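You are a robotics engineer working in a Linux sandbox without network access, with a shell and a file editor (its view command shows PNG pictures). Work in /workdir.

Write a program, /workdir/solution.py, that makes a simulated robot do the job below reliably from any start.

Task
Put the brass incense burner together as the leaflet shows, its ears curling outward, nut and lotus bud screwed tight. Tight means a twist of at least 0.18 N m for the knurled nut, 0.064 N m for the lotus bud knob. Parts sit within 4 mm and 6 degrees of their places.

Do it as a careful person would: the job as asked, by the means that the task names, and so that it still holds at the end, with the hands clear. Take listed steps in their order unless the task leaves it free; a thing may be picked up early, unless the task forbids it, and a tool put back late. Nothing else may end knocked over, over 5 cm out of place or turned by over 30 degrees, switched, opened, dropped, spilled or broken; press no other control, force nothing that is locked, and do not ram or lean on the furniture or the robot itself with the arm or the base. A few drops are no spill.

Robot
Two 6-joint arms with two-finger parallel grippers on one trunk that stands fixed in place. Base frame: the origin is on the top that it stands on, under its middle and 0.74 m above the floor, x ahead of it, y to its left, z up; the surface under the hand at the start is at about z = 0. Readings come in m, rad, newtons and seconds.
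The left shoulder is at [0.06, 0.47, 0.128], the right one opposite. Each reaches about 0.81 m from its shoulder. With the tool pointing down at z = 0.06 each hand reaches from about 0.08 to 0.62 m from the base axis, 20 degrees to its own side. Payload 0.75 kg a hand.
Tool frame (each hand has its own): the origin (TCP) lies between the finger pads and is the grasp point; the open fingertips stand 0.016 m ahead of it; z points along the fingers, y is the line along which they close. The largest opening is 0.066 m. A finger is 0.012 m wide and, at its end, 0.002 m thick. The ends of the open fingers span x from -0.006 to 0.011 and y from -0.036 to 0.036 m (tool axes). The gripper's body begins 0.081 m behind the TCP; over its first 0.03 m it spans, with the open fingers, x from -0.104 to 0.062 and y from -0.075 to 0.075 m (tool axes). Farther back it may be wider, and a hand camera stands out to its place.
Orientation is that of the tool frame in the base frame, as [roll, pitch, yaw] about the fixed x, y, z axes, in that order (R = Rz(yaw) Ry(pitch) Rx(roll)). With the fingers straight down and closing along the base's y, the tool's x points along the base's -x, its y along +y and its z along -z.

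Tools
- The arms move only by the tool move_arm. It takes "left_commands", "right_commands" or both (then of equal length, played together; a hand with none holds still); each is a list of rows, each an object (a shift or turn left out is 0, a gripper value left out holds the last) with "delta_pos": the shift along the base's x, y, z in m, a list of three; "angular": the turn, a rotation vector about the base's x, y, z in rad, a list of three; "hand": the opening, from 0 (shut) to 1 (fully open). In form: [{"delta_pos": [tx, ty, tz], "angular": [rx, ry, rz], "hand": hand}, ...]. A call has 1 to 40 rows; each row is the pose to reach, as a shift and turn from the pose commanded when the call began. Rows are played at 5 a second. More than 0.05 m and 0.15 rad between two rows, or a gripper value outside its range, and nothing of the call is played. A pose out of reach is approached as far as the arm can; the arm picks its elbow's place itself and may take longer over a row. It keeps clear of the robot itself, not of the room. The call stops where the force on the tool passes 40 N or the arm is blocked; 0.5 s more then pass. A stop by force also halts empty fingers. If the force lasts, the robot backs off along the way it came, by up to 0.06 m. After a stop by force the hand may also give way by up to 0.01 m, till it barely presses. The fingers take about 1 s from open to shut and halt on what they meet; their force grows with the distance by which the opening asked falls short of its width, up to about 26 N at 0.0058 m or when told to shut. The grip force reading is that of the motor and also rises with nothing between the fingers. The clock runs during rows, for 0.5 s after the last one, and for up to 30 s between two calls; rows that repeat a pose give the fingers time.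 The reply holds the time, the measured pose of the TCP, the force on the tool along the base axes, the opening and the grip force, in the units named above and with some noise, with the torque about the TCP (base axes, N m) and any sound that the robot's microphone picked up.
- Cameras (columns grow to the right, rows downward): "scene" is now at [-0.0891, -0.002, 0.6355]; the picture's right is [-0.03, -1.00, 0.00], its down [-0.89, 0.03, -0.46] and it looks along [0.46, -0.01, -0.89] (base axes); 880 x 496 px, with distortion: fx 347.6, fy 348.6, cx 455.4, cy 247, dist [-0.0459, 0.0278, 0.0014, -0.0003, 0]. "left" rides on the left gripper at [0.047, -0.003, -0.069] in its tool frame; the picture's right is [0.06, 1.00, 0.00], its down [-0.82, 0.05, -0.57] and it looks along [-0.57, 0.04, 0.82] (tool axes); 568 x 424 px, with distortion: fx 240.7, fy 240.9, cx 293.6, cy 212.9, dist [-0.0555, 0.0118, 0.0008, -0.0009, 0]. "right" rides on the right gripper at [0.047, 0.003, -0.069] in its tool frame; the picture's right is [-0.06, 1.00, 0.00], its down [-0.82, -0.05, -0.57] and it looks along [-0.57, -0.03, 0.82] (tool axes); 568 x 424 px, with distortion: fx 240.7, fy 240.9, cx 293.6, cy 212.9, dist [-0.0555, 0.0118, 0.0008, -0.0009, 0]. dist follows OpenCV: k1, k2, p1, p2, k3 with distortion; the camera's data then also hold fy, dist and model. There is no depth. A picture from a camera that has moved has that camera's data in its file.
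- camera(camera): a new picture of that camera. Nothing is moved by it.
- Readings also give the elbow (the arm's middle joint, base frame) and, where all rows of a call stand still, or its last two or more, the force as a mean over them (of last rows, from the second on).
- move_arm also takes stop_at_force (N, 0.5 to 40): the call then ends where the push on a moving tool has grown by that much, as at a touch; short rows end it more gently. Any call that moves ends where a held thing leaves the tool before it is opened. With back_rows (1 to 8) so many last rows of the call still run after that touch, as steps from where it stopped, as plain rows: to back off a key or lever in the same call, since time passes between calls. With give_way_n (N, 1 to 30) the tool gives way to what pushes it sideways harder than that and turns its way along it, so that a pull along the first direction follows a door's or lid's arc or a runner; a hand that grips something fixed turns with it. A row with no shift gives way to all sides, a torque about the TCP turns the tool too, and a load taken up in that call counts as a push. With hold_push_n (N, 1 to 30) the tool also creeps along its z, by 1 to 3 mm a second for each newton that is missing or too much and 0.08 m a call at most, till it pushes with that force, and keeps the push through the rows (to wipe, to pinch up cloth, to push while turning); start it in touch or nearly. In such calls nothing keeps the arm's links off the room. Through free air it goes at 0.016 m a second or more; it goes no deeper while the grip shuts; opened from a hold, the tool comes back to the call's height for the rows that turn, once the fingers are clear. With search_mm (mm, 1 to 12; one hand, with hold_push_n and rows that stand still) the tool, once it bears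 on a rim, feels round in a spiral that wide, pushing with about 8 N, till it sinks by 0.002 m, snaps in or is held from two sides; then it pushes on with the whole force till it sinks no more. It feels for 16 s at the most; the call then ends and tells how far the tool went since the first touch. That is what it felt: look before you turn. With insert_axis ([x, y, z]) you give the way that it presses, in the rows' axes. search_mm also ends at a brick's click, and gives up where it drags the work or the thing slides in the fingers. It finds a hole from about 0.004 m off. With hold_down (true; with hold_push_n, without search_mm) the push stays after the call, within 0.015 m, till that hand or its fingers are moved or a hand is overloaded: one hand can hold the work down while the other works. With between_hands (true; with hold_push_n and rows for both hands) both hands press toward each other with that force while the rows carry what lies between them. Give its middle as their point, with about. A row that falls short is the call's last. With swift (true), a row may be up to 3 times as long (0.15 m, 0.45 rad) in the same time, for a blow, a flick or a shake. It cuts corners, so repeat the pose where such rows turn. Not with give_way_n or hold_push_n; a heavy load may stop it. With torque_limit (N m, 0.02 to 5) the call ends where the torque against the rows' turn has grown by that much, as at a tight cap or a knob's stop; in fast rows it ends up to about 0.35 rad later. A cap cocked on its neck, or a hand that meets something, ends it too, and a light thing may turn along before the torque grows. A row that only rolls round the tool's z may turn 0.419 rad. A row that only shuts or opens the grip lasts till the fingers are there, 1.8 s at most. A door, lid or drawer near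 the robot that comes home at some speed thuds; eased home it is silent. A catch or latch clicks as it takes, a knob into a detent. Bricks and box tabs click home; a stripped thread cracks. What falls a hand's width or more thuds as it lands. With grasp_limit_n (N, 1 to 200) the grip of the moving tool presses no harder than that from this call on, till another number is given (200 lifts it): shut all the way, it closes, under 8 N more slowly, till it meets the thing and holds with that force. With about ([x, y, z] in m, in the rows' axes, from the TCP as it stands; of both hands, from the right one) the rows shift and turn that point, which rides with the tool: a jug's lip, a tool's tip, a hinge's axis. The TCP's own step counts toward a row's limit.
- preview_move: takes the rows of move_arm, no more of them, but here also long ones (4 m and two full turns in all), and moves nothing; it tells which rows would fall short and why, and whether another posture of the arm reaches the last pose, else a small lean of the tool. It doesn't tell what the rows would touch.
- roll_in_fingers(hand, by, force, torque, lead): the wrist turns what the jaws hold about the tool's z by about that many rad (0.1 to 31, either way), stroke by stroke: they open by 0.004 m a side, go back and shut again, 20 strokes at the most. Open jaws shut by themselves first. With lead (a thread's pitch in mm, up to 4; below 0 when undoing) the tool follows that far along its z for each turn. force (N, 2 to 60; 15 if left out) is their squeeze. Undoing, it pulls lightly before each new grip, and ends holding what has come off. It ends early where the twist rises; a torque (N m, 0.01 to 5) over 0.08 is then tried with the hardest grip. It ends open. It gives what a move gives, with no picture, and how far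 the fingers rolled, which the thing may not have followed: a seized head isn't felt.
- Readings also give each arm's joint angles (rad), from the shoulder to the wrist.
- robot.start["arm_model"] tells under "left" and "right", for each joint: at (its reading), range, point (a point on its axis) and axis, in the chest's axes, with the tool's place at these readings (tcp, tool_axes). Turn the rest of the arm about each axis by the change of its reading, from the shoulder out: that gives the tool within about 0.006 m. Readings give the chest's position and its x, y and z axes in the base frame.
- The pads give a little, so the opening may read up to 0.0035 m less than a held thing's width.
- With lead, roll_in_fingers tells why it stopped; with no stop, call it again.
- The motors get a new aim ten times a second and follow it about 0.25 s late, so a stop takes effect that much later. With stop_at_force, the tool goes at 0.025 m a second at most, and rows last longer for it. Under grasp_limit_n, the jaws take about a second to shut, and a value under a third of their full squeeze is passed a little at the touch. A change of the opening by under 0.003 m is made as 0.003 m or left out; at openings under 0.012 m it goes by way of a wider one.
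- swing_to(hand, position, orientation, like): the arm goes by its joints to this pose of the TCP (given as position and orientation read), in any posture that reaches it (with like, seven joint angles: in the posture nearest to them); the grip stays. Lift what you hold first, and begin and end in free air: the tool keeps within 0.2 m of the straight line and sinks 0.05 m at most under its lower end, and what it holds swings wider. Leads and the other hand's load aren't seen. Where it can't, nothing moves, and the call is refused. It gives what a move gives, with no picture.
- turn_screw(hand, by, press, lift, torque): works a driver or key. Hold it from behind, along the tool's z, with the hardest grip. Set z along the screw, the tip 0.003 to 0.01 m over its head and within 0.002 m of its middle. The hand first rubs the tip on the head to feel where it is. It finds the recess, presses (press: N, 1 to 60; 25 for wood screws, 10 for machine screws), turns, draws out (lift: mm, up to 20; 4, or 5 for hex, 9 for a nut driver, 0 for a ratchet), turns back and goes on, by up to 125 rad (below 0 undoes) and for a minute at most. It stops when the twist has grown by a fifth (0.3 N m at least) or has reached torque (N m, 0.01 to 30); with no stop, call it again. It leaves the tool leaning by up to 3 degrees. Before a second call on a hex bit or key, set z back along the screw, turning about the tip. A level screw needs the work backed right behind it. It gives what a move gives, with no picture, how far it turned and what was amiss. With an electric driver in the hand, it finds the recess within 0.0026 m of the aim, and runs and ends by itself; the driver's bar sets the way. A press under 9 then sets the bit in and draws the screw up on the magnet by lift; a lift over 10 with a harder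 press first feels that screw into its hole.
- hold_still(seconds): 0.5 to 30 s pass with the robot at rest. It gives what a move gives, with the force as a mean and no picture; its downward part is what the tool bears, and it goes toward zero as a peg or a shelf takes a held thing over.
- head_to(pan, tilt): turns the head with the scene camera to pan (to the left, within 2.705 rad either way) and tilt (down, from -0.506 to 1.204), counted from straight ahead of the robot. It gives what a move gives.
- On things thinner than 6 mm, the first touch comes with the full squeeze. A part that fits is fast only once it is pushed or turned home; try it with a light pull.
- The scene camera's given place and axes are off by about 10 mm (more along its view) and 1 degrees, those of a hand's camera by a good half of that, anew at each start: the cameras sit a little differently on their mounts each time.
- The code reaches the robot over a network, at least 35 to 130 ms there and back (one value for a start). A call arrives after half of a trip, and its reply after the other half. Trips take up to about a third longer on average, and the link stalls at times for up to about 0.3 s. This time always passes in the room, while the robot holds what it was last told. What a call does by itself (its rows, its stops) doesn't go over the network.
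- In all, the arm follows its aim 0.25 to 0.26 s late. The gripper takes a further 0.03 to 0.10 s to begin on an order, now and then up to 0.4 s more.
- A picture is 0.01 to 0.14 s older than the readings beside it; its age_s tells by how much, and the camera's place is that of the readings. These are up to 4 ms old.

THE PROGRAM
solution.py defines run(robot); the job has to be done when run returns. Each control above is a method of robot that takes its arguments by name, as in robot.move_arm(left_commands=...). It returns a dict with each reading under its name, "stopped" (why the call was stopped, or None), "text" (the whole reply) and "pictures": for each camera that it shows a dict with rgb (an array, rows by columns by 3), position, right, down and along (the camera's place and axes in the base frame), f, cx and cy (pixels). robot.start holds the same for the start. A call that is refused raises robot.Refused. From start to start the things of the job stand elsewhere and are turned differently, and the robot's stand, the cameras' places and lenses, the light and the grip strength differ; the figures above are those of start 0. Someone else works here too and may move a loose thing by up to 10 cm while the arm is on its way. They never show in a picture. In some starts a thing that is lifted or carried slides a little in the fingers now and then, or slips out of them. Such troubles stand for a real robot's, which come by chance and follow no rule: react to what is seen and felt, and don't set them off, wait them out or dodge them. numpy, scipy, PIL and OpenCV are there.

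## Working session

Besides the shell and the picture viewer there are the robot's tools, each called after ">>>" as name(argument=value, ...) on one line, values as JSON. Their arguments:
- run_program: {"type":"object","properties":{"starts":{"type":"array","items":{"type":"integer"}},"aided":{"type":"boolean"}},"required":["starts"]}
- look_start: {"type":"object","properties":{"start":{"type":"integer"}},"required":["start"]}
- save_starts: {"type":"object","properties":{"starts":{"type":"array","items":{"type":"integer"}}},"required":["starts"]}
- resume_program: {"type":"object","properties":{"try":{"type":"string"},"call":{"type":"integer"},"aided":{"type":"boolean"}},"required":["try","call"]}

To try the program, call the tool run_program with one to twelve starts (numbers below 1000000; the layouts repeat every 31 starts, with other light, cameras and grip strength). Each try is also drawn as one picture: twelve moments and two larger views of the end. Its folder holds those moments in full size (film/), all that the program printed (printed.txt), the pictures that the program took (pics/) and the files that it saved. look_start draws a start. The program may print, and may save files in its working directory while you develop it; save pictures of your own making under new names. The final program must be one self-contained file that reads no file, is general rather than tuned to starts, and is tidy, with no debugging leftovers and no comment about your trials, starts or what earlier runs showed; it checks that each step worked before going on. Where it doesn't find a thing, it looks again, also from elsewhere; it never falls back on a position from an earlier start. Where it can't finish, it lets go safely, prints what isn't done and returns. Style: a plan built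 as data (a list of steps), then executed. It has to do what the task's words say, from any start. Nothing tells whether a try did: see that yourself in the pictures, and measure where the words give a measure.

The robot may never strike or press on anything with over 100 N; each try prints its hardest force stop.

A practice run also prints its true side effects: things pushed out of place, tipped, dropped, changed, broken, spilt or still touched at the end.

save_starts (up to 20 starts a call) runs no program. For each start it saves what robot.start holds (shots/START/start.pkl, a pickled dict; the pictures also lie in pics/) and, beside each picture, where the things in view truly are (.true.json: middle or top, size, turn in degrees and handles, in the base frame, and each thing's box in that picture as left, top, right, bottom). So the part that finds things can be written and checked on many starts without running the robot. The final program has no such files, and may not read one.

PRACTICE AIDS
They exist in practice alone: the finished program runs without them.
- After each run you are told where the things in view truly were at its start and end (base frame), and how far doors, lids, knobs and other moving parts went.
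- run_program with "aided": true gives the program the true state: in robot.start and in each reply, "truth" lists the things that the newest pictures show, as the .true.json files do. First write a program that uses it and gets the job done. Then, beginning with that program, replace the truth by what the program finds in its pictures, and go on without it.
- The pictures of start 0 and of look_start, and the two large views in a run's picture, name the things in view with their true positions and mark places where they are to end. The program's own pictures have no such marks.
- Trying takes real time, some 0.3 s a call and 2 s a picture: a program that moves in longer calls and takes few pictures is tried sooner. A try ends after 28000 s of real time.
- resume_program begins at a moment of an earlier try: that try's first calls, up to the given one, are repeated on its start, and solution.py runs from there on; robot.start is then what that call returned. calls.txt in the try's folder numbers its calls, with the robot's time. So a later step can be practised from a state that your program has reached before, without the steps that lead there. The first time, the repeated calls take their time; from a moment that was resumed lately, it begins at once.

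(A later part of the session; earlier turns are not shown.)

```bash
cd /workdir; cat src/j_world.py src/k_work.py src/l_main.py
```

```text
# ---------------------------------------------------------------- seeing where things are

LARGE_TO_SMALL = ("foot", "bowl", "stand", "neck", "lid", "cup", "stem", "nut", "bud")
FAINT_FIT, GOOD_FIT, SURE_FIT = 0.15, 0.25, 0.35
PARKING = {"left": np.array([0.28, 0.42, 0.24]), "right": np.array([0.28, -0.42, 0.24])}


class World:
    """The arms and the things, and the looking that keeps track of them."""

    def __init__(self, robot):
        self.robot, self.belief = robot, Belief()
        self.arms = [Arm(robot, side, self.belief) for side in ARM_BASES]
        self.things = {name: Thing(self.belief, name) for name in (*LARGE_TO_SMALL, "first ear", "second ear")}
        for name, local in zip(("first ear", "second ear"), IN_STAND):
            self.things[name].put(self.things["stand"], local, spread([0.6, 0.6, 0.3], 1.5))
        self.head, self.working_arm = robot.start["head pan, tilt"], self.arms[0]
        self.look_alikes = [self.things["nut"], self.things["bud"]]
        self.scene_mount, self.table, self.leaflet, self.missing = None, None, np.zeros((0, 4)), []

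    def known(self):
        return [thing for thing in self.things.values() if thing.root.local is not None]

    def columns(self, things):
        return [column for thing in things for column in columns_of(thing.solid)]

    def obstacles(self, *without):
        """Columns for all that stands on the table: those of everything else, and those of the burner."""
        things = [thing for thing in self.known() if thing not in without and not thing.grip]
        burner = [thing for thing in things if thing.root.name == "foot"]
        loose = [thing for thing in things if thing not in burner]
        return [*ROBOT_COLUMNS, *self.leaflet, *self.columns(loose)], self.columns(burner)

    def inset(self, points):
        """How far points lie inside the table's edges."""
        return -(points[..., :2] @ self.table[:, :2].T + self.table[:, 2]).max(-1)

    def planner(self, thing):
        return Planner(self.arms, thing, *self.obstacles(thing), SPOTS[self.inset(SPOTS) > 0.08])

    def other(self, arm):
        return self.arms[arm is self.arms[0]]

    def in_way_of(self, arm):
        loose, burner = self.obstacles()
        return loose + burner + ([] if self.is_parked(self.other(arm)) else arm_columns(self.other(arm)))

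    def travel(self, arm, goal, opening=None):
        arm.follow(route(arm, goal, opening or arm.width, self.in_way_of(arm)), opening)

    def is_parked(self, arm):
        return np.linalg.norm(arm.frame[:3, 3] - PARKING[arm.side]) < 0.05

    def park(self, arm):
        spot = PARKING[arm.side]
        if not self.is_parked(arm):
            keep = arm.load and shifted(arm.frame, spot - arm.frame[:3, 3])
            self.travel(arm, keep if keep is not None and np.isfinite(posture_cost(arm.backward(keep))) else tool_at(spot, 0))

    # ------------------------------------------------------------ close looks

    def calibrate(self, arm):
        """Finds how the hand's camera sits, from where it sees its own fingers."""
        view = arm.view("robot")
        fit = Fit(view, FingerOutline(arm.width), arm.frame, spread(6, 0.5)).run()
        if fit.quality > 0.3:
            departure, noise = fit.evidence()
            point = arm.frame[:3, 3]
            self.belief.update(arm.slope(point) - arm.camera.slope(point), departure, noise + spread(0.4, 0.5))
        return fit.quality > 0.3

    def neighbours(self, thing, riders=False):
        near = [other.solid for other in self.known() if other is not thing and not (riders and other.root is thing)
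                and (other.grip or np.linalg.norm((other.middle - thing.middle)[:2]) < 0.11)]
        return sum(near[1:], near[0]) if near else None

    def sight_line(self, arm, thing):
        """How all errors show in the thing's pose as this hand's camera sees it."""
        return thing.slope(thing.middle) - arm.camera.slope(thing.middle)

    def fit(self, arm, view, thing):
        """Fits a thing where it is expected; one that is held and fits badly may have swung round between the pads."""
        loose, others = thing.own_slope(thing.middle), self.neighbours(thing)
        covariance = 1.5 * self.belief.doubt(self.sight_line(arm, thing)) + loose @ thing.freedom @ loose.T + spread(1, 1)
        fit = Fit(view, thing.shape, thing.frame, covariance, others).run()
        if thing.grip and fit.quality < SURE_FIT:
            swings = [turned(thing.local, [0, angle, 0], 7 * MM * UP) for angle in np.radians([-40, -26, -13, 13, 26, 40])]
            swung = max((Fit(view, thing.shape, thing.ground @ local, covariance, others).run(4) for local in swings),
                        key=lambda other: other.merit)
            if swung.quality > max(SURE_FIT, fit.quality + 0.12):
                thing.put(thing.parent, inverse(thing.ground) @ swung.expected, thing.freedom)
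                return swung
        return fit

    def evidence(self, thing, fit):
        """A fit's departure and its noise; the model's own faults show most in distance, and in a small part's tilt."""
        departure, noise = fit.evidence()
        sight = np.r_[thing.middle - fit.view.eye, 0, 0, 0]
        size = np.linalg.norm(thing.shape.corners - thing.shape.middle, axis=1).max()
        return departure + thing.kind.swell * sight, noise + spread(0.25, 0.04 / size) + thing.kind.haze ** 2 * np.outer(sight, sight)

    def learn(self, arm, thing, fit):
        """Takes in a fit; one that surprises means that the thing has moved, or that the fit is wrong."""
        slope = self.sight_line(arm, thing)
        departure, noise = self.evidence(thing, fit)
        surprise = self.belief.surprise(slope, departure, noise)
        if surprise > 20:
            carried_off = not thing.grip and np.linalg.norm(fit.departure(fit.frame)[:3]) > 0.015
            if carried_off or fit.quality < SURE_FIT:
                return False
            self.belief.loosen(thing.slot, thing.freedom * min(surprise / 60, 1))
            if not thing.grip:
                arm.unsettle(0.9)
        self.belief.update(slope, departure, noise)
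        return True

    def look(self, arm, *things, stuff="parts", least=GOOD_FIT):
        """Fits these things in a new picture of the hand's camera. Returns those that were seen."""
        view, seen = arm.view(stuff), []
        for thing in things:
            left, right = (fingers(hand.width).at(hand.frame) for hand in self.arms)
            view.frame, view.screen = arm.camera.frame, left + right
            fit = self.fit(arm, view, thing)
            if fit.quality > least and fit.count > 25 and self.learn(arm, thing, fit):
                seen.append(thing)
        return seen

    def lose(self, thing):
        """Notes a thing as one to look for, and returns the trouble to raise."""
        if thing not in self.missing:
            self.missing.append(thing)
            thing.hollows += [(thing.parent, thing.local)] if isinstance(thing.parent, Thing) else []
        return Trouble(f"the {thing.name} is not where it was")

    def see(self, arm, *things, least=GOOD_FIT):
        seen = self.look(arm, *things, least=least)
        for thing in things:
            if thing not in seen:
                raise self.lose(thing.root)

    def shows(self, arm, tool, things):
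        """How many edge points of these things the hand's camera would see from a pose."""
        view = View(self.robot.start["pictures"][arm.side], tool @ arm.camera.local)
        screen = fingers(arm.width).at(tool)
        screen = screen + arm.load.shape.at(tool @ arm.load.local) if arm.load else screen
        points = np.concatenate([thing.solid.edges(view.eye, 5 * MM)[0] for thing in things])
        return (view.is_open(view.pixels(points)) * (screen.last_hit(points, unit(view.eye - points)) < 0)).sum()

    def go_to_see(self, point, arms=None, across=0 * UP):
        """Brings a hand over a point, so that a given direction runs across its picture. Returns its arm."""
        tools = np.array([tool_at(point, yaw, pitch) @ pose([-0.03, 0, -0.085])
                          for yaw in np.arange(12) * np.pi / 6 for pitch in (-0.3, 0, 0.3, 0.6)])
        loose, burner = self.obstacles()
        costs = []
        for arm in arms or self.arms:
            postures = arm.backward(tools)
            room = arm_clearance(arm, postures, FULL_OPENING, loose + burner)
            costs.append(posture_cost(postures) + tight_cost(room - 0.015) + 3 * (tools[:, :3, 0] @ across) ** 2
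                         + 100 * bool(arm.load) + 0.5 * (arm is not self.working_arm))
        if not np.isfinite(costs).any():
            raise Trouble("no hand gets there to look")
        k, best = np.unravel_index(np.argmin(costs), np.shape(costs))
        arm = self.take_turn((arms or self.arms)[k])
        self.travel(arm, tools[best], None if arm.load else FULL_OPENING)
        return arm

    def post_watcher(self, worker, frame):
        """Brings the free hand to where its camera sees a place along the worker's line of closing. Returns its arm."""
        arm = self.other(worker)
        yaw, distance, slant, askance = (grid.ravel() for grid in np.meshgrid(
            np.arange(24) * np.pi / 12, (0.19, 0.22, 0.25, 0.28), (0.45, 0.6), (-0.4, 0, 0.4)))
        sights = (about(2, yaw) @ about(1, slant))[:, :, 0]
        axes = about(2, yaw + askance) @ about(1, np.pi / 2 + slant + 0.22)
        tools = pose(frame[:3, 3] - sights * distance[:, None] - axes @ arm.mount[:3, 3], axes)
        postures = arm.backward(tools)
        costs = (posture_cost(postures) + tight_cost(arm_clearance(arm, postures, FULL_OPENING, self.in_way_of(arm)) - 0.01)
                 + 8 * (sights @ np.cross(worker.frame[:3, 1], UP)) ** 2 + 12 * np.maximum(sights @ frame[:3, 0] - 0.4, 0)
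                 + 25 * distance + slant + abs(askance))
        if arm.load or not np.isfinite(costs).any():
            return None
        self.travel(arm, tools[costs.argmin()], FULL_OPENING)
        return arm

    def take_turn(self, arm):
        """Only one arm works over the table at a time."""
        self.park(self.other(arm))
        self.working_arm = arm
        return arm

    def inspect(self, thing):
        """Tells from close by which way a part lies, and whether it is that part or its look-alike."""
        arm = self.go_to_see(thing.middle)
        view, middle, fits = arm.view(), thing.middle, []
        covariance = 1.5 * self.belief.doubt(self.sight_line(arm, thing)) + spread([5, 5, 1], [1, 1, 25])
        alike = [other for other in self.look_alikes if other.parent is None] if thing in self.look_alikes else [thing]
        for other in alike:
            for rest in other.kind.rests + other.kind.fallen:
                for yaw in other.kind.yaws(rest, 4):
                    frame = pose(rotation=about(2, yaw + heading(thing.frame @ inverse(rest)))) @ rest
                    frame = shifted(frame, (middle - place(frame, other.shape.middle)) * [1, 1, 0])
                    fit = Fit(view, other.shape, frame, covariance, self.neighbours(thing)).run(4, np.radians([-30, 0, 30]))
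                    fits.append((fit.merit + 1.5 * view.contrast(other.shape, fit.frame) + 0.05 * (other is thing), fit, other))
        _, fit, other = max(fits, key=lambda found: found[0])
        if fit.quality < FAINT_FIT:
            raise self.lose(thing)
        if other is not thing:
            thing.lay(other.frame, 5, 30)
        fit.expected = turned(fit.expected, fit.departure(fit.frame)[5] * UP, place(fit.expected, other.shape.middle))
        other.lay(fit.expected, 5, 10)
        other.inspected = True
        self.learn(arm, other, fit)
        if other is not thing:
            raise Trouble(f"the {other.name} was taken for the {thing.name}")

    def find_sockets(self):
        """The bowl may have turned unseen: its round body tells nothing of that, so the sockets are sought all round."""
        bowl = self.things["bowl"]
        arm = self.go_to_see(bowl.middle + 0.07 * UP, across=bowl.frame[:3, 0])
        self.see(arm, bowl)
        view, basin = arm.view(), BASIN.at(bowl.frame)
        fits = [Fit(view, SOCKETS, frame, spread(0.5, [0.3, 0.3, 4]), basin)
                for frame in bowl.frame @ pose(rotation=about(2, np.radians(np.arange(-90, 90, 6))))]
        for fit in fits:
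            fit.settle(fit.frame, fit.edges(fit.frame), (6, 4, 3, 2))
        fit = max(fits, key=lambda other: other.quality)
        if fit.quality < GOOD_FIT:
            raise self.lose(bowl.root)
        bowl.root.local = turned(bowl.root.local, heading(inverse(bowl.frame) @ fit.frame) * UP, bowl.middle)
        self.belief.loosen(bowl.root.slot, spread(0, [0, 0, 2]))
        self.see(arm, bowl)

    def look_in_hollows(self, thing):
        """Tells whether a thing that slipped out has dropped into a seat."""
        while thing.hollows:
            support, local = thing.hollows.pop()
            frame, spot = thing.frame, support.frame @ local
            arm = self.go_to_see(place(spot, thing.shape.middle) + 0.03 * UP, across=spot[:3, 0] * (not thing.kind.round))
            self.look(arm, support)
            thing.put(support, local, spread(1, 2))
            if self.fit(arm, arm.view(), thing).quality > SURE_FIT and self.look(arm, thing):
                thing.seated = thing.on_burner
                return True
            thing.lay(frame, 5, 30)
        return False

    # ------------------------------------------------------------ surveys of the table

    def scene_view(self, pan=0.0):
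        """A picture of the head's camera, whose place is corrected by the robot's own base plates."""
        if pan:
            self.robot.head_to(pan=self.head[0] + pan, tilt=min(self.head[1], 1.2))
        picture = self.robot.camera(camera="scene")["pictures"]["scene"]
        if pan:
            self.robot.head_to(pan=self.head[0], tilt=min(self.head[1], 1.2))
        frame = camera_pose(picture)
        if self.scene_mount is None:
            others = sum((TURRET.at(base) for base in ARM_BASES.values()), Shape(box(-60, 0, 60, 61, 62)))
            fit = Fit(View(picture, stuff="robot"), LANDMARKS, np.eye(4), spread([10, 10, 16], 0.9), others).run()
            self.scene_mount = inverse(frame) @ inverse(fit.frame) @ frame
        return View(picture, frame @ self.scene_mount)

    def viewpoints(self):
        for arm in self.arms:
            self.park(arm)
        for pan in (0, 0.5, -0.5):
            yield self.scene_view(pan)
        for x, y in ((0.3, 0.1), (0.3, -0.1), (0.12, 0.2), (0.12, -0.2), (0.35, 0.3), (0.35, -0.3)):
            yield self.go_to_see(np.array([x, y, 0.17])).view()

    def note_leaflet(self, middle, back, half):
        along = np.outer(np.linspace(-half + 0.02, half - 0.02, 9), [-back[1], back[0]])
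        self.leaflet = [(*point, radius, top) for behind, radius, top in ((0.035, 0.04, 0.13), (0.09, 0.065, 0.27))
                        for point in middle + behind * back + along]
< truncated lines 275-568 >
...f, arm):
        opening = arm.load.grip.opening
        arm.ease()
        arm.open_to(min(arm.width + 0.008, opening))
        arm.open_to(opening)
        self.detach(arm)

    def withdraw(self, arm):
        arm.line(backed_off(arm.frame), 0.01, free=False)
        arm.unsettle(0.7)

    def set_down(self, thing, frame):
        arm = thing.parent
        self.travel(arm, shifted(frame, 0.035 * UP) @ inverse(thing.local))
        self.check_load(arm)
        aim = frame @ inverse(thing.local)
        arm.settle(shifted(aim, 0.012 * UP), 3 * MM)
        self.lower(arm, aim, 0.012, -0.016)
        self.let_go(arm)
        thing.lay(shifted(frame, (thing.frame - frame)[:3, 3] * [1, 1, 0]), 3, 4)
        self.withdraw(arm)
        self.see(arm, thing)
        thing.failed.clear()

    def empty_hands(self):
        for arm in self.arms:
            if arm.load:
                planner = self.planner(arm.load)
                self.take_turn(arm)
                self.set_down(arm.load, planner.choose(*planner.rests(np.eye(4))).end)

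    # ------------------------------------------------------------ fitting a part

    def seats(self, step):
        """The poses that the part may end in, and what speaks against each."""
        support, part = self.things[step.support], self.things[step.part]
        frames = support.frame @ np.array(step.seats)
        if step.part == "bowl":
            return frames, self.ear_costs(frames)
        if part.kind is KINDS["ear"]:
            taken = [min(np.linalg.norm(other.frame[:3, 3] - frame[:3, 3]) for other in self.known() if other is not part) < 0.01
                     for frame in frames]
            near = np.linalg.norm(frames[:, :3, 3] - self.things["stand"].middle, axis=1)
            return frames, np.where(taken, np.inf, 50 * (near.max() - near))
        return frames, np.zeros(len(frames))

    def put_on(self, step):
        thing = self.things[step.part]
        if not thing.seated:
            self.carry(thing, lambda: self.seats(step), lambda move: self.fit_in(step, move),
                       lift=step.lift, on_burner=True, upright=bool(step.thread))

    def put_on_bare_foot(self, step):
        """The foot can be slid only while it is bare, so this is the last time to see to its place."""
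        if not self.things[step.part].seated:
            self.set_out(step)
        self.put_on(step)

    def put_in_socket(self, step):
        if not self.things[step.part].seated:
            self.find_sockets()
        self.put_on(step)

    def vantage(self, arm, hover, marks):
        """A pose beside the hovering one from which the load hides the marks least, and the way back is free."""
        offsets = np.array([0 * UP] + [about(2, angle) @ [radius, 0, rise] for radius in (0.03, 0.06, 0.09)
                                       for rise in (0, 0.015, 0.03) for angle in np.arange(8) * np.pi / 4])
        tools = shifted(hover, np.array([offsets * [share, share, 1] for share in (1, 0.5, 0)]))
        loose, burner = self.obstacles()
        postures = arm.backward(tools)
        room = np.minimum(arm_clearance(arm, postures, arm.width, loose + burner),
                          clearance(place(tools @ arm.load.local, arm.load.shape.corners), loose + burner))
        shown = np.array([self.shows(arm, tool, marks) for tool in tools[0]])
        costs = (0.3 * (posture_cost(postures) + tight_cost(room + 0.005)).max(0) - 6 * np.sqrt(shown / (shown.max() + 1))
                 + 20 * np.linalg.norm(offsets, axis=1))
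        return tools[0, costs.argmin()]

    def feel_tip(self, arm, support, aim):
        """Rests a threaded part's rim on the tip of its screw: that tells how deep in the hand it sits."""
        thing, beside = arm.load, shifted(aim, 6.5 * MM * aim[:3, 1])
        arm.settle(shifted(beside, 0.008 * UP), 1.5 * MM)
        height = self.lower(arm, beside, 0.008, -0.012)
        if abs(height) < 0.007:
            self.belief.loosen(thing.slot, spread([0.5, 0, 1.5], 0))
            slope = thing.slope(thing.frame[:3, 3]) - support.slope(thing.frame[:3, 3])
            self.belief.update(slope[2:3], np.array([-height]), np.eye(1) * (0.4 * MM) ** 2)
        arm.line(shifted(arm.frame, 0.008 * UP), 0.004, free=False)

    def fit_in(self, step, move):
        thing, support, arm = self.things[step.part], self.things[step.support], move.arm
        marks, depth = [self.things[name] for name in step.marks], step.depth * MM
        seat = inverse(support.frame) @ move.end
        home = (step.thread + min(0.6 * (step.depth - step.thread), 5)) * MM

        def aim(height=0.0):
            return shifted(support.frame @ seat, height * UP) @ inverse(thing.local)

        def check():
            """Looks at part and place. Returns how far the part is from its seat."""
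            if watcher and not self.has_slipped_out(arm):
                self.belief.loosen(thing.slot, spread([1.5, 0, 1.5], [0, 2.5, 0]))
                self.look(arm, *marks)
                self.look(watcher, *marks, thing, stuff="brass")
            else:
                self.check_load(arm, *marks)
            return gap(thing.frame, support.frame @ seat)[0]

        self.travel(arm, self.vantage(arm, aim(step.lift), marks))
        thing.hollows = [(support, shifted(seat, step.thread * MM * UP))]
        if not self.check_load(arm, *marks):
            raise self.lose(support.root)
        over = aim(depth + 0.015)
        arm.line(shifted(over, max((arm.frame - over)[2, 3], 0) * UP))
        arm.settle(over, 2 * MM)
        watcher = step.watched and self.post_watcher(arm, shifted(support.frame @ seat, depth * UP))
        check()
        if step.thread:
            self.feel_tip(arm, support, aim(depth))
        for offset in PECKS:
            arm.settle(shifted(aim(depth + 0.005), offset), 0.7 * MM)
            check()
            target = shifted(aim(), offset)
            if gap(arm.frame, shifted(target, (depth + 0.005) * UP))[0] > 1.5 * MM:
                arm.settle(shifted(target, (depth + 0.005) * UP), 0.7 * MM)
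            height = self.lower(arm, target, depth + 0.005, (step.thread - 8) * MM, (home, depth - 0.004))
            if height < (step.thread - 5.5) * MM:
                raise self.lose(support.root)
            if height < home and (not watcher or check() < home + MM):
                break
            arm.line(shifted(arm.frame, (depth + 0.005 - height) * UP), 0.005, free=False)
        else:
            raise Trouble(f"the {thing.name} does not go in")
        if step.thread:
            self.detach(arm)
            thing.put(support, shifted(seat, step.thread * MM * UP), spread([0.2, 0.2, 1], [0.3, 0.3, 0]))
            thing.seated = True
            self.stroke(arm, step, self.sweep(arm)[1], 3)
            return
        self.let_go(arm)
        thing.put(support, seat, spread([step.play, step.play, 0.3], [0.4, 0.4, 3]))
        thing.seated = True
        self.withdraw(arm)
        seen = self.look(watcher or arm, *marks, thing, stuff="brass" if watcher else "parts")
        self.take_turn(arm)
        if thing not in seen and self.has_fallen(thing):
            raise Trouble(f"the {thing.name} has fallen off")

    # ------------------------------------------------------------ screwing

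    def sweep(self, arm):
        """The wrist angles between which the hand can turn freely where it is."""
        angles = np.arange(-2.7, 2.71, 0.15)
        postures = arm.posture + np.outer(angles - arm.posture[5], np.eye(6)[5])
        blocked = angles[arm_clearance(arm, postures, SCREW_OPENING, *self.obstacles()) < 0.008]
        return (max(blocked[blocked < arm.posture[5] - 0.15] + 0.15, default=-2.7),
                min(blocked[blocked > arm.posture[5] + 0.15] - 0.15, default=2.7))

    def stroke(self, arm, step, to, push, row=0.4, limit=None):
        """Presses on a gripped part, turns it along its thread and lets go. Tells whether it met the torque limit."""
        thing, start, width = self.things[step.part], arm.reading[5], arm.width
        pressing = {"hold_push_n": push} if push else {}
        if push:
            arm.send([arm.command] * (2 + push), **pressing)
        arm.twist(to, row, torque_limit=limit or 0.04 + 0.4 * step.torque, **pressing)
        met = "torque" in (arm.reply["stopped"] or "") and abs(arm.width - width) < 1.8 * MM
        thing.local = shifted(thing.local, -THREAD_PITCH * UP * (arm.reading[5] - start) / (2 * np.pi))
        arm.restate()
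        arm.open_to(SCREW_OPENING)
        return met

    def regrip(self, arm, step, angle, squeeze):
        """Turns the open hand back, looks, and takes the part again. Returns how far it still stands out."""
        thing, marks = self.things[step.part], [self.things[name] for name in step.marks]
        arm.twist(angle)
        self.belief.loosen(thing.root.slot, spread([1, 1, 0], [0, 0, 5]))
        self.belief.loosen(thing.slot, spread([0, 0, 0.7], 0))
        self.look(arm, *marks, thing)
        tool = thing.parent.frame @ pose(thing.local[:3, 3]) @ thing.kind.grips[0].frame
        tool = tool @ pose(rotation=about(2, heading(inverse(tool) @ arm.frame)))
        if np.linalg.norm((arm.frame - tool)[:3, 3] * [1, 1, 0.4]) > 1.2 * MM:
            arm.settle(tool, 1.2 * MM)
            arm.ease()
        arm.open_to(0, grasp_limit_n=squeeze)
        if abs(arm.width - thing.kind.grips[0].width) > 0.005:
            thing.seated = False
            raise self.lose(thing)
        return (thing.local - step.seats[0])[2, 3]

    def hand_on(self, step):
        """The arm whose open hand is round a threaded part; one is brought there if need be."""
        thing = self.things[step.part]
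        for arm in self.arms:
            if np.linalg.norm(arm.frame[:3, 3] - thing.middle) < 0.025:
                return arm
        planner = self.planner(thing)
        ways = planner.options(thing.frame[None], on_burner=True, upright=True)
        if not len(ways.cost):
            raise Trouble(f"no hand gets at the {thing.name}")
        arm, grip = planner.holds[ways.hold[ways.cost.argmin()]]
        held = inverse(thing.frame) @ ways.frame[ways.cost.argmin()] @ grip.frame
        self.reach_for(arm, thing, held, SCREW_OPENING, [self.things[step.marks[0]]])
        return arm

    def screw(self, step):
        """Puts a part on its thread, runs it down with long strokes and tightens it."""
        self.put_on(step)
        arm = self.hand_on(step)
        low, high = self.sweep(arm)
        push, squeeze = (3, 200) if step.push > 3 else (0, 16)
        spare = 2
        for _ in range(24):
            gap_left = self.regrip(arm, step, low, squeeze)
            met = self.stroke(arm, step, high, push)
            spare -= gap_left < 0.7 * MM
            if met and gap_left < 2.5 * MM or spare < 0:
                if self.tighten(arm, step, max(low, min(high - 0.9, -0.5))):
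                    return self.withdraw(arm)
                spare = 1
        raise Trouble(f"the {step.part} does not get tight")

    def tighten(self, arm, step, angle):
        """Twists with the hardest grip, pressing so that what lies below holds still, till the twist is met twice."""
        met = 0
        for share in (1, 1, 0.85, 0.7, 0.7):
            self.regrip(arm, step, angle, 200)
            met += self.stroke(arm, step, angle + 0.8, step.push, 0.025, share * (1.5 * step.torque + 0.05))
            if met == 2:
                return True
        return False

    # ------------------------------------------------------------ when something goes wrong

    def back_out(self):
        """Frees both hands, upward, and notes what they have lost."""
        for arm in self.arms:
            arm.ease()
            if arm.load and self.has_slipped_out(arm):
                thing = self.detach(arm)
                thing.local = shifted(thing.local, -thing.solid.corners[:, 2].min() * UP)
                self.lose(thing)
            if not arm.load:
                arm.open_to(max(arm.width, SCREW_OPENING))
            if not self.is_parked(arm):
                rises = [shifted(arm.frame, rise * UP) for rise in (0.07, 0.05, 0.03, 0)]
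                arm.line(next((tool for tool in rises if within_limits(arm.backward(tool))), arm.frame), 0.01, free=False)
            arm.restate()

    def perform(self, action, step):
        """Does one step, and after a mishap gets its bearings and tries again."""
        trouble, searches = None, 0
        for _ in range(10):
            try:
                if trouble:
                    self.back_out()
                    searches += 1
                    self.find()
                    searches = 0
                return action(self, step)
            except (Trouble, self.robot.Refused) as reason:
                trouble = reason
            if searches == 2:
                break
        raise Trouble(str(trouble))

    def finish(self, _):
        """Puts down whatever is still held, and takes both hands away."""
        self.back_out()
        self.empty_hands()
        for arm in self.arms:
            self.park(arm)

# ---------------------------------------------------------------- the plan

def above(height, yaws=(0,)):
    return [pose(height * MM * UP, about(2, yaw)) for yaw in yaws]


ON_ROD = 60 * MM * UP
IN_BOWL = [side @ pose([SOCKET_RADIUS * MM, 0, 19 * MM]) for side in (np.eye(4), HALF_TURN)]
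PLAN = [
    (Work.begin, Step("parts")),
    (Work.set_out, Step("foot")),
    (Work.put_on_bare_foot, Step("stem", "foot", above(24), 56, 1.5, ("foot",))),
    (Work.clear_away, Step("nut")),
    (Work.clear_away, Step("bud")),
    (Work.put_on, Step("bowl", "foot", above(60, np.arange(12) * np.pi / 12), 20, 0.4, ("foot", "stem"))),
    (Work.screw, Step("nut", "foot", above(63.5), 16.5, 0.3, ("bowl",), thread=8.5, torque=0.18, push=3)),
    (Work.put_in_socket, Step("first ear", "bowl", IN_BOWL, 20.6, 0.5, ("bowl",), watched=True)),
    (Work.put_in_socket, Step("second ear", "bowl", IN_BOWL, 20.6, 0.5, ("bowl",), watched=True)),
    (Work.put_on, Step("neck", "bowl", above(49.6), 6.4, 1.2, ("bowl",))),
    (Work.put_on, Step("cup", "neck", above(6), 22, 1.0, ("neck",))),
    (Work.put_on, Step("lid", "neck", above(10.5), 31.5, 1.2, ("neck", "cup"))),
    (Work.screw, Step("bud", "lid", above(61.6), 11.4, 0.3, ("lid",), thread=7, torque=0.064, push=9)),
]


def run(robot):
    work = Work(robot)
    for done, (action, step) in enumerate(PLAN):
        try:
            work.perform(action, step)
        except Trouble as reason:
            left = [step.part for _, step in PLAN[done:] if step.support]
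            print(f"Stopped: {reason}. Not done: {', '.join(left)}.")
            break
    else:
        print("The burner is put together, with nut and bud tight.")
    try:
        work.missing.clear()
        work.perform(Work.finish, None)
    except Trouble as reason:
        print(f"The hands are not clear: {reason}.")
```

```bash
cd /workdir; sed -n 268,340p src/j_world.py; sed -n 1,235p src/k_work.py
```

```text
        for x, y in ((0.3, 0.1), (0.3, -0.1), (0.12, 0.2), (0.12, -0.2), (0.35, 0.3), (0.35, -0.3)):
            yield self.go_to_see(np.array([x, y, 0.17])).view()

    def note_leaflet(self, middle, back, half):
        along = np.outer(np.linspace(-half + 0.02, half - 0.02, 9), [-back[1], back[0]])
        self.leaflet = [(*point, radius, top) for behind, radius, top in ((0.035, 0.04, 0.13), (0.09, 0.065, 0.27))
                        for point in middle + behind * back + along]

    def note_gone(self, survey):
        """A thing has gone where the bare table shows in its place."""
        for thing in self.known():
            if thing.parent is None and survey.bare_share(thing.shape, thing.frame) > 0.75:
                self.lose(thing)

    def survey(self, view):
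        """What a view shows on the table besides the things whose places are known."""
        survey = Survey(view)
        if self.table is None:
            self.table = survey.table_edges()
        if survey.leaflet and not len(self.leaflet):
            self.note_leaflet(*survey.leaflet)
        for thing in self.known():
            if thing.root not in self.missing:
                survey.explain(thing.shape, thing.frame)
        return survey

    def has_fallen(self, thing):
        """Whether a part that was put on shows up on the table."""
        view = next(self.viewpoints())
        self.take_stock()
        return self.pick_out(self.survey(view), thing)

    def take_stock(self):
        self.note_gone(Survey(self.scene_view()))
        self.find()

    def find(self):
        """Looks over the table, from one place after another, until all that is missing is found."""
        for view in self.viewpoints() if self.missing else ():
            survey = self.survey(view)
            self.missing = [thing for thing in self.missing if not (self.pick_out(survey, thing) or self.look_in_hollows(thing))]
            if not self.missing:
                return
        if self.missing:
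            raise Trouble(f"the {self.missing[0].name} is not to be seen")

    def pick_out(self, survey, thing):
        riders = [other for other in self.things.values() if other is not thing and other.root is thing]
        if thing.local is None:
            thing.local, first = np.eye(4), True
        else:
            first = False
        shape = sum((other.shape.at(inverse(thing.frame) @ other.frame) for other in riders), thing.shape)
        kind = KINDS["bowl"] if self.things["bowl"] in riders else thing.kind
        rests, fallen = (thing.kind.rests[:1], []) if first or riders else (thing.kind.rests, thing.kind.fallen)
        found = [(score - 0.08 * odd, frame, odd) for odd, ways in enumerate((rests, fallen)) for rest in ways
                 for score, frame in survey.candidates(shape, rest, kind.yaws(rest, 16 if kind.round else 48))]
        score, frame, odd = max(found, key=lambda match: match[0], default=(0, None, 0))
        if score < 0.6:
            thing.local = None if first else thing.local
            return False
        survey.explain(shape, frame)
        if riders and not first and (frame[:3, 0] @ thing.frame[:3, 0]) < 0:
            frame = frame @ HALF_TURN
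        if not first and np.linalg.norm(place(frame, thing.shape.middle) - thing.middle) < 0.01:
            # It has not moved, so the fault lay with the hand that missed it.
            self.working_arm.unsettle(0.8, first=0)
        thing.lay(frame, 4, 10)
        thing.hollows.clear()
        thing.inspected, thing.seated = len(thing.kind.rests) == 1 and not odd, False
        return True

# ---------------------------------------------------------------- doing the work

PECKS = [np.zeros(3)] * 2 + [about(2, 2.4 * k) @ [0.75 * MM * np.sqrt(k), 0, 0] for k in range(1, 16)]
THREAD_PITCH = 1.2 * MM
SCREW_OPENING = 0.038


@dataclass
class Step:
    """A part goes on a support: where, how deep it slides in (mm), with what play, and what shows the place.
    A threaded part also has the length of its thread (mm), the twist that makes it tight, and the push (N)
    that keeps its support from turning along. A flat part, which its own hand sees edge on, is watched by the other."""
    part: str
    support: str = ""
    seats: tuple = ()
    depth: float = 0.0
    play: float = 0.0
    marks: tuple = ()
    thread: float = 0.0
    torque: float = 0.0
    push: int = 0
    watched: bool = False

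    @property
    def lift(self):
        return (self.depth + 25) * MM


class Work(World):
    """The skills: choosing the site, taking, setting down, fitting and screwing."""

    def begin(self, _):
        for arm in self.arms:
            arm.restate()
            self.calibrate(arm)
            self.park(arm)
            self.calibrate(arm)
        self.missing = [self.things[name] for name in LARGE_TO_SMALL]
        self.find()
        for arm in self.arms:
            self.take_bearings(arm)

    def take_bearings(self, arm):
        """Learns an arm's errors from a look at the larger things that stand on its side of the table."""
        large = [self.things[name] for name in LARGE_TO_SMALL[:-2]]
        ahead = np.array([0.25, arm.shoulder[1] / 4, 0])
        large.sort(key=lambda thing: np.linalg.norm(thing.middle - ahead))
        self.go_to_see((ahead + large[0].middle + large[1].middle) / 3 * [1, 1, 0] + 0.1 * UP, [arm])
        self.look(arm, *large[:4])

    # ------------------------------------------------------------ where to build

    def ear_costs(self, bowls):
        """For each pose of the bowl, how hard it is to bring the ears from their stand to both sockets."""
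        ear = self.things["first ear"]
        planner = Planner(self.arms, ear, self.obstacles(ear)[0], [])
        costs = planner.direct_costs((bowls[:, None] @ np.array(IN_BOWL)).reshape(-1, 4, 4), 0.045)
        return np.minimum(costs, 15).reshape(-1, 2).sum(1)

    def sites(self):
        """Poses that the foot can be slid to, the present one first, and how hard the work would be at each."""
        foot, bud = self.things["foot"], self.things["bud"]
        loose, here = self.obstacles(foot)[0], foot.frame[:3, 3]
        rays = here + about(2, np.arange(24) * np.pi / 12)[:, None, :, 0] * np.arange(0.02, 0.31, 0.02)[:, None]
        room = np.minimum(np.minimum.accumulate(room_at(rays.reshape(-1, 3), loose).reshape(24, -1), 1), self.inset(rays)) - 0.06
        spots = np.r_[here[None], rays[room > 0.012]]
        bowls = pose(spots + ON_ROD)[:, None] @ pose(rotation=about(2, np.arange(6) * np.pi / 6))
        costs = self.ear_costs(bowls.reshape(-1, 4, 4)).reshape(len(spots), -1).min(1)
        tops = Planner(self.arms, bud, loose, []).options(pose(spots + 0.18 * UP), 0.03, upright=True)
        costs += 4 * np.minimum(cheapest(tops.state, tops.cost, len(spots)), 10)
        costs += 100 * np.maximum(0.13 - room_at(spots, [column for column in loose if column[3] > 0.2]), 0)
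        for name in ("lid", "cup", "neck", "stand"):
            costs += 30 * np.maximum(0.16 - np.linalg.norm((spots - self.things[name].middle)[:, :2], axis=1), 0)
        costs[1:] += tight_cost(room[room > 0.012]) + HOP_COST + 10 * np.linalg.norm(spots[1:] - here, axis=1)
        return pose(spots, foot.frame[:3, :3]), costs

    def set_out(self, _):
        """Slides the foot, which is too heavy to lift, to where the hands can do all the work."""
        foot = self.things["foot"]
        for _ in range(5):
            sites, costs = self.sites()
            planner, better = self.planner(foot), np.argsort(costs)[:min((costs < costs[0]).sum(), 20)]
            moves = [(planner.slide(sites[k]), costs[k]) for k in better]
            move, cost = min(moves, key=lambda pair: pair[0].cost + pair[1], default=(None, np.inf))
            if move is None or move.cost + cost > costs[0]:
                return
            if any(arm.load for arm in self.arms):
                self.empty_hands()
            else:
                self.slide(foot, move)

    def slide(self, thing, move):
        arm, shift = move.arm, (move.end - move.start)[:3, 3]
        self.close_on(thing, move)
        start = arm.frame
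        try:
            arm.line(shifted(start, shift), 0.008, free=False)
        finally:
            thing.lay(shifted(thing.frame, (arm.frame - start)[:3, 3] * [1, 1, 0]), 3, 10)
        arm.ease()
        arm.open_to(move.grip.opening)
        arm.line(shifted(arm.frame, 0.06 * UP), 0.01, free=False)
        self.see(arm, thing)

    def waiting_places(self, thing):
        """Where a small part may wait: standing if it can, and near the arm that will screw it on."""
        frames, costs = self.planner(thing).rests()
        shoulder = min((arm.shoulder for arm in self.arms), key=lambda at: np.linalg.norm(at - self.things["foot"].middle))
        reach = np.linalg.norm((frames[:, :3, 3] - shoulder)[:, :2], axis=1)
        return frames, costs + 2 * HOP_COST * (frames[:, 2, 2] < 0.9) + 1.5 * HOP_COST * ramp(reach, 0.48, 0.54)

    def clear_away(self, step):
        """A small part that lies close to the foot is moved off while the hand can still get at it."""
        thing = self.things[step.part]
        if thing.grip or np.linalg.norm((thing.middle - self.things["foot"].middle)[:2]) < ELBOW_ROOM - 0.02:
            self.carry(thing, lambda: self.waiting_places(thing), lambda move: self.set_down(thing, move.end))

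    # ------------------------------------------------------------ taking and setting down

    def carry(self, thing, goals, finish, **manner):
        """Brings a thing to one of the goals, by way of the table where it has to change grips."""
        for _ in range(5):
            if not thing.grip:
                self.take_stock()
                if not thing.inspected:
                    self.inspect(thing)
                self.take(thing, self.planner(thing).choose(*goals(), **manner))
            move = self.planner(thing).choose(*goals(), **manner)
            if move.final:
                return finish(move)
            self.set_down(thing, move.end)
        raise Trouble(f"the {thing.name} does not get to its place")

    def reach_for(self, arm, thing, held, opening, marks):
        """Brings the open hand down round a thing by sight. The marks are what has to stay in view."""
        self.take_turn(arm)
        hovers = [backed_off(thing.frame @ held, distance) for distance in (0.06, 0.05, BACK_OFF)]
        self.travel(arm, next((tool for tool in hovers if within_limits(arm.backward(tool))), hovers[-1]), opening)
        self.see(arm, *marks)
        for distance in (0.035, 0.018):
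            arm.settle(backed_off(thing.frame @ held, distance), 2.5 * MM)
            self.see(arm, marks[-1], least=FAINT_FIT)
        arm.settle(thing.frame @ held, 1.5 * MM, 0.008)
        self.look(arm, marks[-1])
        if gap(arm.frame, thing.frame @ held)[0] > 2 * MM:
            arm.settle(thing.frame @ held, 1.5 * MM, 0.008)

    def close_on(self, thing, move):
        """Grips a thing where it is. Returns the tool's pose in the thing's frame."""
        arm, grip = move.arm, move.grip
        held = inverse(thing.frame) @ move.start @ grip.frame
        thing.failed.append((arm, thing.frame @ held))
        self.reach_for(arm, thing, held, grip.opening, [thing.parent, thing] if thing.parent else [thing])
        arm.open_to(0, grasp_limit_n=200)
        if not -0.005 < arm.width - grip.width < 0.004 or arm.width < 0.3 * grip.width:
            arm.open_to(grip.opening)
            raise self.lose(thing)
        return held

    def take(self, thing, move):
        arm, holder = move.arm, thing.parent
        held = self.close_on(thing, move)
        thing.hollows = [(holder, thing.local)] if holder else []
        self.attach(arm, thing, move.grip, held)
        if holder is self.things["stand"]:
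            self.draw_out(arm, thing, holder)
        else:
            arm.line(shifted(arm.frame, 0.035 * UP), 0.008, free=False)
        arm.unsettle(0.5)
        self.check_load(arm)

    def draw_out(self, arm, ear, stand):
        """Leans an ear inward while lifting it: leaning outward it wedges in the light stand and takes that along."""
        start, tenon, axis = arm.frame, place(ear.frame, 10 * MM * UP), ear.frame[:3, 1]
        for lean in (0.05, 0.09, 0.13, 0.16):
            tool = turned(start, -lean * axis, tenon)
            arm.line(tool, 0.008, free=False)
            arm.line(shifted(tool, 0.033 * UP), 0.004, free=False)
            view = arm.view()
            stays, rides = (Fit(view, stand.shape, frame, spread(4, 3), ear.solid).run(4).quality
                            for frame in (stand.frame, arm.frame @ inverse(tool) @ stand.frame))
            if rides < max(stays, GOOD_FIT):
                return
        arm.line(start, 0.008, free=False)
        self.let_go(arm)
        ear.put(stand, inverse(stand.frame) @ ear.frame, ear.freedom)
        raise Trouble(f"the {ear.name} sticks in its stand")

    def attach(self, arm, thing, grip, held):
        """The closing fingers centre the thing and square it up; along the pads it stays as it was."""
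        nominal, actual = inverse(held), inverse(arm.frame) @ thing.frame
        local = turned(nominal, turn_vector(actual[:3, :3] @ nominal[:3, :3].T) * [0, 1, 0], np.zeros(3))
        local = shifted(local, (place(actual, held[:3, 3]) - place(local, held[:3, 3])) * [1, 0, 1])
        thing.put(arm, local, spread([1.2, 0.4, 1.2], [1.5, 2, 1.5]))
        thing.grip, arm.load = Grip(inverse(local), arm.width, grip.opening, 0), thing

    def has_slipped_out(self, arm):
        return arm.width < arm.load.grip.width - max(0.25 * arm.load.grip.width, 1.5 * MM)

    def check_load(self, arm, *marks):
        """Makes sure that the thing is still in the hand, and sees how it sits there. Returns the marks seen."""
        thing = arm.load
        if self.has_slipped_out(arm):
            raise Trouble(f"the {thing.name} has slipped out")
        seen = self.look(arm, thing, *marks)
        thing.grip.frame = inverse(thing.local)
        return [mark for mark in marks if mark in seen]

    def detach(self, arm):
        thing, frame = arm.load, arm.load.frame
        thing.grip = arm.load = None
        thing.lay(frame, 3, 5)
        return thing

    def lower(self, arm, aim, height, lowest, firm=(0, 0)):
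        """Lowers the load stride by stride till it is borne or has reached the lowest height; between the two
        firm heights it is pushed on through some friction. Returns the height reached."""
        level = top = height
        while height > lowest + 0.1 * MM:
            before, sliding = level, firm[0] < level < firm[1]
            height = max(height - (0.007 if sliding else 0.0035), lowest)
            arm.line(shifted(aim, height * UP), 0.003, free=False)
            level = (arm.frame - aim)[2, 3]
            lag, push = (0.011, 26) if firm[0] < level < firm[1] else (0.003, 16)
            if min(level, top - MM) > height + lag or arm.reply[arm.side + "_wrist_force"][2] > push and before - level < 0.002:
                break
        return level

    def let_go(self, arm):
        opening = arm.load.grip.opening
        arm.ease()
        arm.open_to(min(arm.width + 0.008, opening))
        arm.open_to(opening)
        self.detach(arm)
```

```bash
cd /workdir; cat src/h_grips.py src/c_parts.py
```

```text
# ---------------------------------------------------------------- how each part lies and is held

def tool_at(position, yaw, pitch=0.0):
    """The tool pointing down, or by pitch toward yaw; it closes across that direction."""
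    return pose(position, about(2, yaw) @ about(1, np.pi - pitch))


@dataclass
class Grip:
    frame: np.ndarray
    width: float
    opening: float
    cost: float


def grips(point, width, pitches, yaws=(0,), depth=8, aside=2, room=26, cost=0.0, best=0):
    """Grips that put a point of the part (mm) between the pads, this far ahead of the TCP and beside it."""
    return [Grip(tool_at(np.array(point) * MM, np.radians(yaw), np.radians(pitch)) @ pose([-aside * MM, 0, -depth * MM]),
                 width * MM, min((width + room) * MM, FULL_OPENING), cost + min(abs(pitch - best) / 45, 1) ** 2)
            for yaw in yaws for pitch in pitches]


def rim_grips():
    return [Grip(pose(rotation=about(2, np.radians(angle))) @ grip.frame, grip.width, grip.opening, grip.cost)
            for angle in (45, 68, 90, 112, 135) for grip in grips((48.1, 0, 51), 3.8, (-25, 0, 25), (90, -90), room=24)]


class Kind:
    """A sort of part: its shape, its symmetry, its grips, the ways it can lie on the table,
    the share by which a fit may misjudge its distance, and the share by which it looks larger than its shape."""

    def __init__(self, shape, symmetry, grip_list, rests=(np.eye(4),), fallen=(), haze=0.008, swell=0.0):
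        self.shape, self.grips, self.rests, self.fallen = shape, grip_list, list(rests), list(fallen)
        self.haze, self.swell, self.round = haze, swell, symmetry > 2
        self.spins = pose(rotation=about(2, np.arange(symmetry) * 2 * np.pi / symmetry))

    def yaws(self, rest, count):
        """The turns about the upright that make a difference to this way of lying."""
        return np.arange(1 if self.round and abs(rest[2, 2]) > 0.99 else count) * 2 * np.pi / count


def small_part_grips(height, width, length):
    """From above on the axis for screwing, at a slant for standing it up, and by its ends where there is no room."""
    by_ends = pose(length / 2 * MM * UP, about(0, np.pi / 2))
    return (grips((0, 0, height), width, [0], depth=5, aside=0)
            + grips((0, 0, height), width, (-135, -112, -90, -68, -46, -40, 45, 51, 57, 68, 90, 112, 135), depth=9)
            + [Grip(by_ends @ grip.frame, grip.width, grip.opening, 3) for grip in grips((0, 0, 0), length, [0], room=20)])


def ear_grips():
    """By its faces; or by its edges, which is all that an ear offers that lies flat."""
    by_faces = [grip for yaw, cost in ((0, 0), (180, 1.5)) for grip in grips((2, 0, 38), 7.6, (-45, *LEANS), [yaw], depth=6, cost=cost)]
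    blade = pose([1.3 * MM, 0, 33 * MM], about(1, np.radians(7.5)))
    by_edges = (grips((0, 0, 0), 13.1, (-45, 45), (90, -90), depth=15, aside=4, room=20, cost=5)
                + grips((0, 0, 0), 13.1, (-90, 90), (90, -90), depth=13, aside=4, room=20, cost=5))
    return by_faces + [Grip(blade @ grip.frame, grip.width, grip.opening, grip.cost) for grip in by_edges]


def body_grips(height, width, depth=8):
    """From above for carrying, and at a slant for standing it up again."""
    return grips((0, 0, height), width, LEANS, depth=depth) + grips((0, 0, height), width, (-60, -45, 60), depth=depth, cost=3)


LEANS = (-30, -15, 0, 15, 30, 45)
KINDS = {
    "foot": Kind(FOOT, 16, grips((0, 0, 40), 8, LEANS, room=30)),
    "bowl": Kind(BOWL, 2, rim_grips(), swell=0.005),
    "stand": Kind(STAND, 2, []),
    "neck": Kind(NECK, 16, grips((0, 0, 21), 57, LEANS)),
    "lid": Kind(LID, 16, body_grips(57, 22), fallen=[lying((36, 3), (32.7, 33.8))], swell=0.022),
    "cup": Kind(CUP, 16, body_grips(32, 55), fallen=[lying((22.9, 3.7), (27.5, 22))], swell=0.02),
    "stem": Kind(STEM, 16, body_grips(18, 50.4, 5), fallen=[lying((25.2, 14), (25.2, 22))], swell=0.023),
    "nut": Kind(NUT, 16, small_part_grips(28.5, 26.6, 39), [lying((13.3, 0), (13.3, 39)), np.eye(4)], [upside_down(39)], 0.02),
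    "bud": Kind(BUD, 16, small_part_grips(18.5, 27, 41), [lying((13.3, 0), (13.3, 42)), np.eye(4)], haze=0.06, swell=0.01),
    "ear": Kind(EAR, 1, ear_grips(), [flat(1), flat(-1)], haze=0.015),
}


class Thing(Body):
    """A part, or the ears' stand: its parent is what it sits on, or the arm that holds it.
    Its hollows are the seats that it may have dropped into, each a support and a pose on that."""

    def __init__(self, belief, name):
        super().__init__(belief)
        self.name, self.kind = name, KINDS[name.split()[-1]]
        self.shape, self.grip, self.failed = self.kind.shape, None, []
        self.inspected, self.seated, self.hollows = True, False, []

    @property
    def middle(self):
        return place(self.frame, self.shape.middle)

    @property
    def solid(self):
        return self.shape.at(self.frame)

    @property
    def root(self):
        return self.parent.root if isinstance(self.parent, Thing) else self

    @property
    def on_burner(self):
        return self.parent is not None and self.root.name == "foot" and not self.grip

    @property
    def freedom(self):
        """How it may have moved unseen."""
        if self.grip:
            return spread([2.5, 1, 3], [3, 5, 3])
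        if self.parent:
            return spread(1.5, [1.5, 1.5, 3])
        return spread([5, 5, 0.5], [0.3, 0.3, 6])

    def lay(self, frame, shift, rotation):
        self.put(None, frame, spread([shift, shift, 0.3], [0.2, 0.2, rotation]))

# ---------------------------------------------------------------- the burner's parts

HALF_TURN = pose(rotation=about(2, np.pi))
SOCKET_RADIUS, SOCKET_TOP = 70.4, 39.6

FOOT = Shape(Lathe([(0, 0), (66, 0), (66, 8.5), (31, 22), (4, 22), (4, 78), (3.2, 80), (0, 80)], (2, 3, 4, 6)))
STEM = Shape(Lathe([(6.7, 0), (18.3, 0), (25.2, 14), (25.2, 22), (18.3, 36), (6.7, 36), (6.7, 0)], (0, 1, 4, 5)))
SOCKET = Shape(box(60.9, 63.6, 16.8, 15.7, SOCKET_TOP), box(77.2, 79.9, 16.8, 15.7, SOCKET_TOP),
               box(60.9, 79.9, 2.7, 15.7, SOCKET_TOP, 7.05), box(60.9, 79.9, 2.7, 15.7, SOCKET_TOP, -7.05),
               box(50, 60.9, 11, 25, 34.4))
SOCKETS = SOCKET + SOCKET.at(HALF_TURN)
BASIN = Shape(Lathe([(4.5, 0), (20, 0), (34.7, 4), (49.3, 12), (54.1, 20), (56, 26.4), (53, 37), (49.3, 44), (48.4, 48),
                     (50, 49), (50, 56), (46.2, 56), (46.2, 30), (40, 16), (24, 3), (4.5, 3), (4.5, 0)], (9, 10, 11, 15)))
BOWL = BASIN + SOCKETS
NUT = Shape(Lathe([(4.5, 10), (4.5, 0), (9.7, 0), (9.7, 18.8), (13.3, 18.8), (13.3, 39), (0, 39)], (1, 2, 3, 4, 5)))
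EAR = Shape(box(-5, 5, 7.6, 0, 22.4), slab([(-6.5, 22.4), (6.5, 22.4), (10.1, 49.7), (-3.1, 49.7)], 7.6),
            slab([(-3.1, 49.7), (10.1, 49.7), (18.9, 65.6), (13.7, 80), (1.2, 66.8)], 7.6),
            slab([(23.2 + 10.8 * np.cos(a), 74.4 + 10.8 * np.sin(a)) for a in np.arange(20) * np.pi / 10], 10))
NECK = Shape(Lathe([(24.6, 6.4), (41, 6.4), (41, 0), (44, 0), (44, 6.4), (54, 6.4), (54, 10.5), (28.5, 10.5),
                    (28.5, 28), (25.9, 28), (24.6, 25.6), (24.6, 6.4)], range(10)))
CUP = Shape(Lathe([(0, 0), (20.4, 0), (22.9, 3.7), (22.9, 22), (27.5, 22), (27.5, 36), (25.4, 36), (25.4, 31), (0, 31)],
                  (4, 5, 6)))
LID = Shape(Lathe([(0, 0), (36, 0), (36, 3), (32.7, 6), (32.7, 33.8), (22.5, 43.4), (11, 47.7), (11, 61.6), (3, 61.6),
                   (3, 71), (1.5, 73), (0, 73)], (6, 7, 8)))
BUD = Shape(Lathe([(3.3, 8), (3.3, 0), (9, 0), (9, 4.8), (13.2, 12.3), (13.2, 24.2), (0, 42.2)], (1, 2)))
HOLDER = Shape(box(15.1, 35.3, 18.4, 8, 28.2))
STAND = Shape(box(-60, 60, 60, 0, 8)) + HOLDER + HOLDER.at(HALF_TURN)
IN_STAND = [side @ pose([25.2 * MM, 0, 8 * MM]) for side in (np.eye(4), HALF_TURN)]
LEAFLET_WIDTH = 0.42

ARM_BASES = {"left": pose([0.06, 0.47, 0]), "right": pose([0.06, -0.47, 0])}
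PLATE = Block([(111.7 * np.cos(a), 111.7 * np.sin(a), z) for a in np.radians(np.arange(22.5, 360, 45)) for z in (0, 7)])
TURRET = Shape(Lathe([(0, 0), (72, 0), (72, 130), (0, 130)]), box(-200, 0, 112, 0, 50))
MAST_FOOT = Lathe([(0, 0), (47, 0), (47, 60), (0, 60)])
MAST = Shape(MAST_FOOT, box(-170, -110, 62, 300, 301))
LANDMARKS = Shape(MAST_FOOT, *[(PLATE, base) for base in ARM_BASES.values()])


def lying(a, b):
    """A turned part on its side, touching the table with two corners (radius, height) of its outline."""
    rotation = about(1, np.arctan2(b[0] - a[0], b[1] - a[1]) - np.pi / 2)
    return pose(rotation @ [a[0] + b[0], 0, -a[1] - b[1]] * MM / 2, rotation)


def upside_down(height):
    return pose(height * MM * UP, about(1, np.pi))


def flat(side):
    """An ear on one of its faces."""
    rotation = about(0, side * np.radians(89))
    return pose(4.5 * MM * UP - rotation @ EAR.middle, rotation)


def fingers(opening):
    """Both fingers in the tool's frame, drawn a little too large."""
    corners = np.array([(10, -0.5, 17.5), (-2, -0.5, 17.5), (10, 3, 17.5), (-2, 3, 17.5), (-18, 3, -30), (18, 3, -30),
                        (18, 20, -25), (-18, 20, -25), (23, 30, -50), (-26, 6, -55), (-26, 32, -55), (23, 6, -50)])
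    return Shape(*[Block((corners + [0, opening / 2 / MM, 0]) * [1, side, 1]) for side in (1, -1)])


class FingerOutline:
    """The fingers' outline as their own camera sees it."""
    middle = np.zeros(3)

    def __init__(self, opening):
        corners = np.array([(16.96, 17.96, -25), (8.74, -0.32, 16.54), (-0.82, -0.85, 15.21), (-16.98, 3.55, -30)]) * MM
        shares = [np.linspace(0, 0.96, 30), np.linspace(0.15, 0.85, 12), np.linspace(0.04, 1, 30)]
        runs = list(zip(corners + [0, opening / 2, 0], np.diff(corners, axis=0), shares))
        points = np.concatenate([start + np.outer(share, run) for start, run, share in runs])
        tangents = np.concatenate([np.tile(unit(run), (len(share), 1)) for _, run, share in runs])
        self.points, self.tangents = np.r_[points, points * [1, -1, 1]], np.r_[-tangents, tangents * [1, -1, 1]]

    def edges(self, *_):
        return self.points, self.tangents, np.ones(len(self.points), bool)
```

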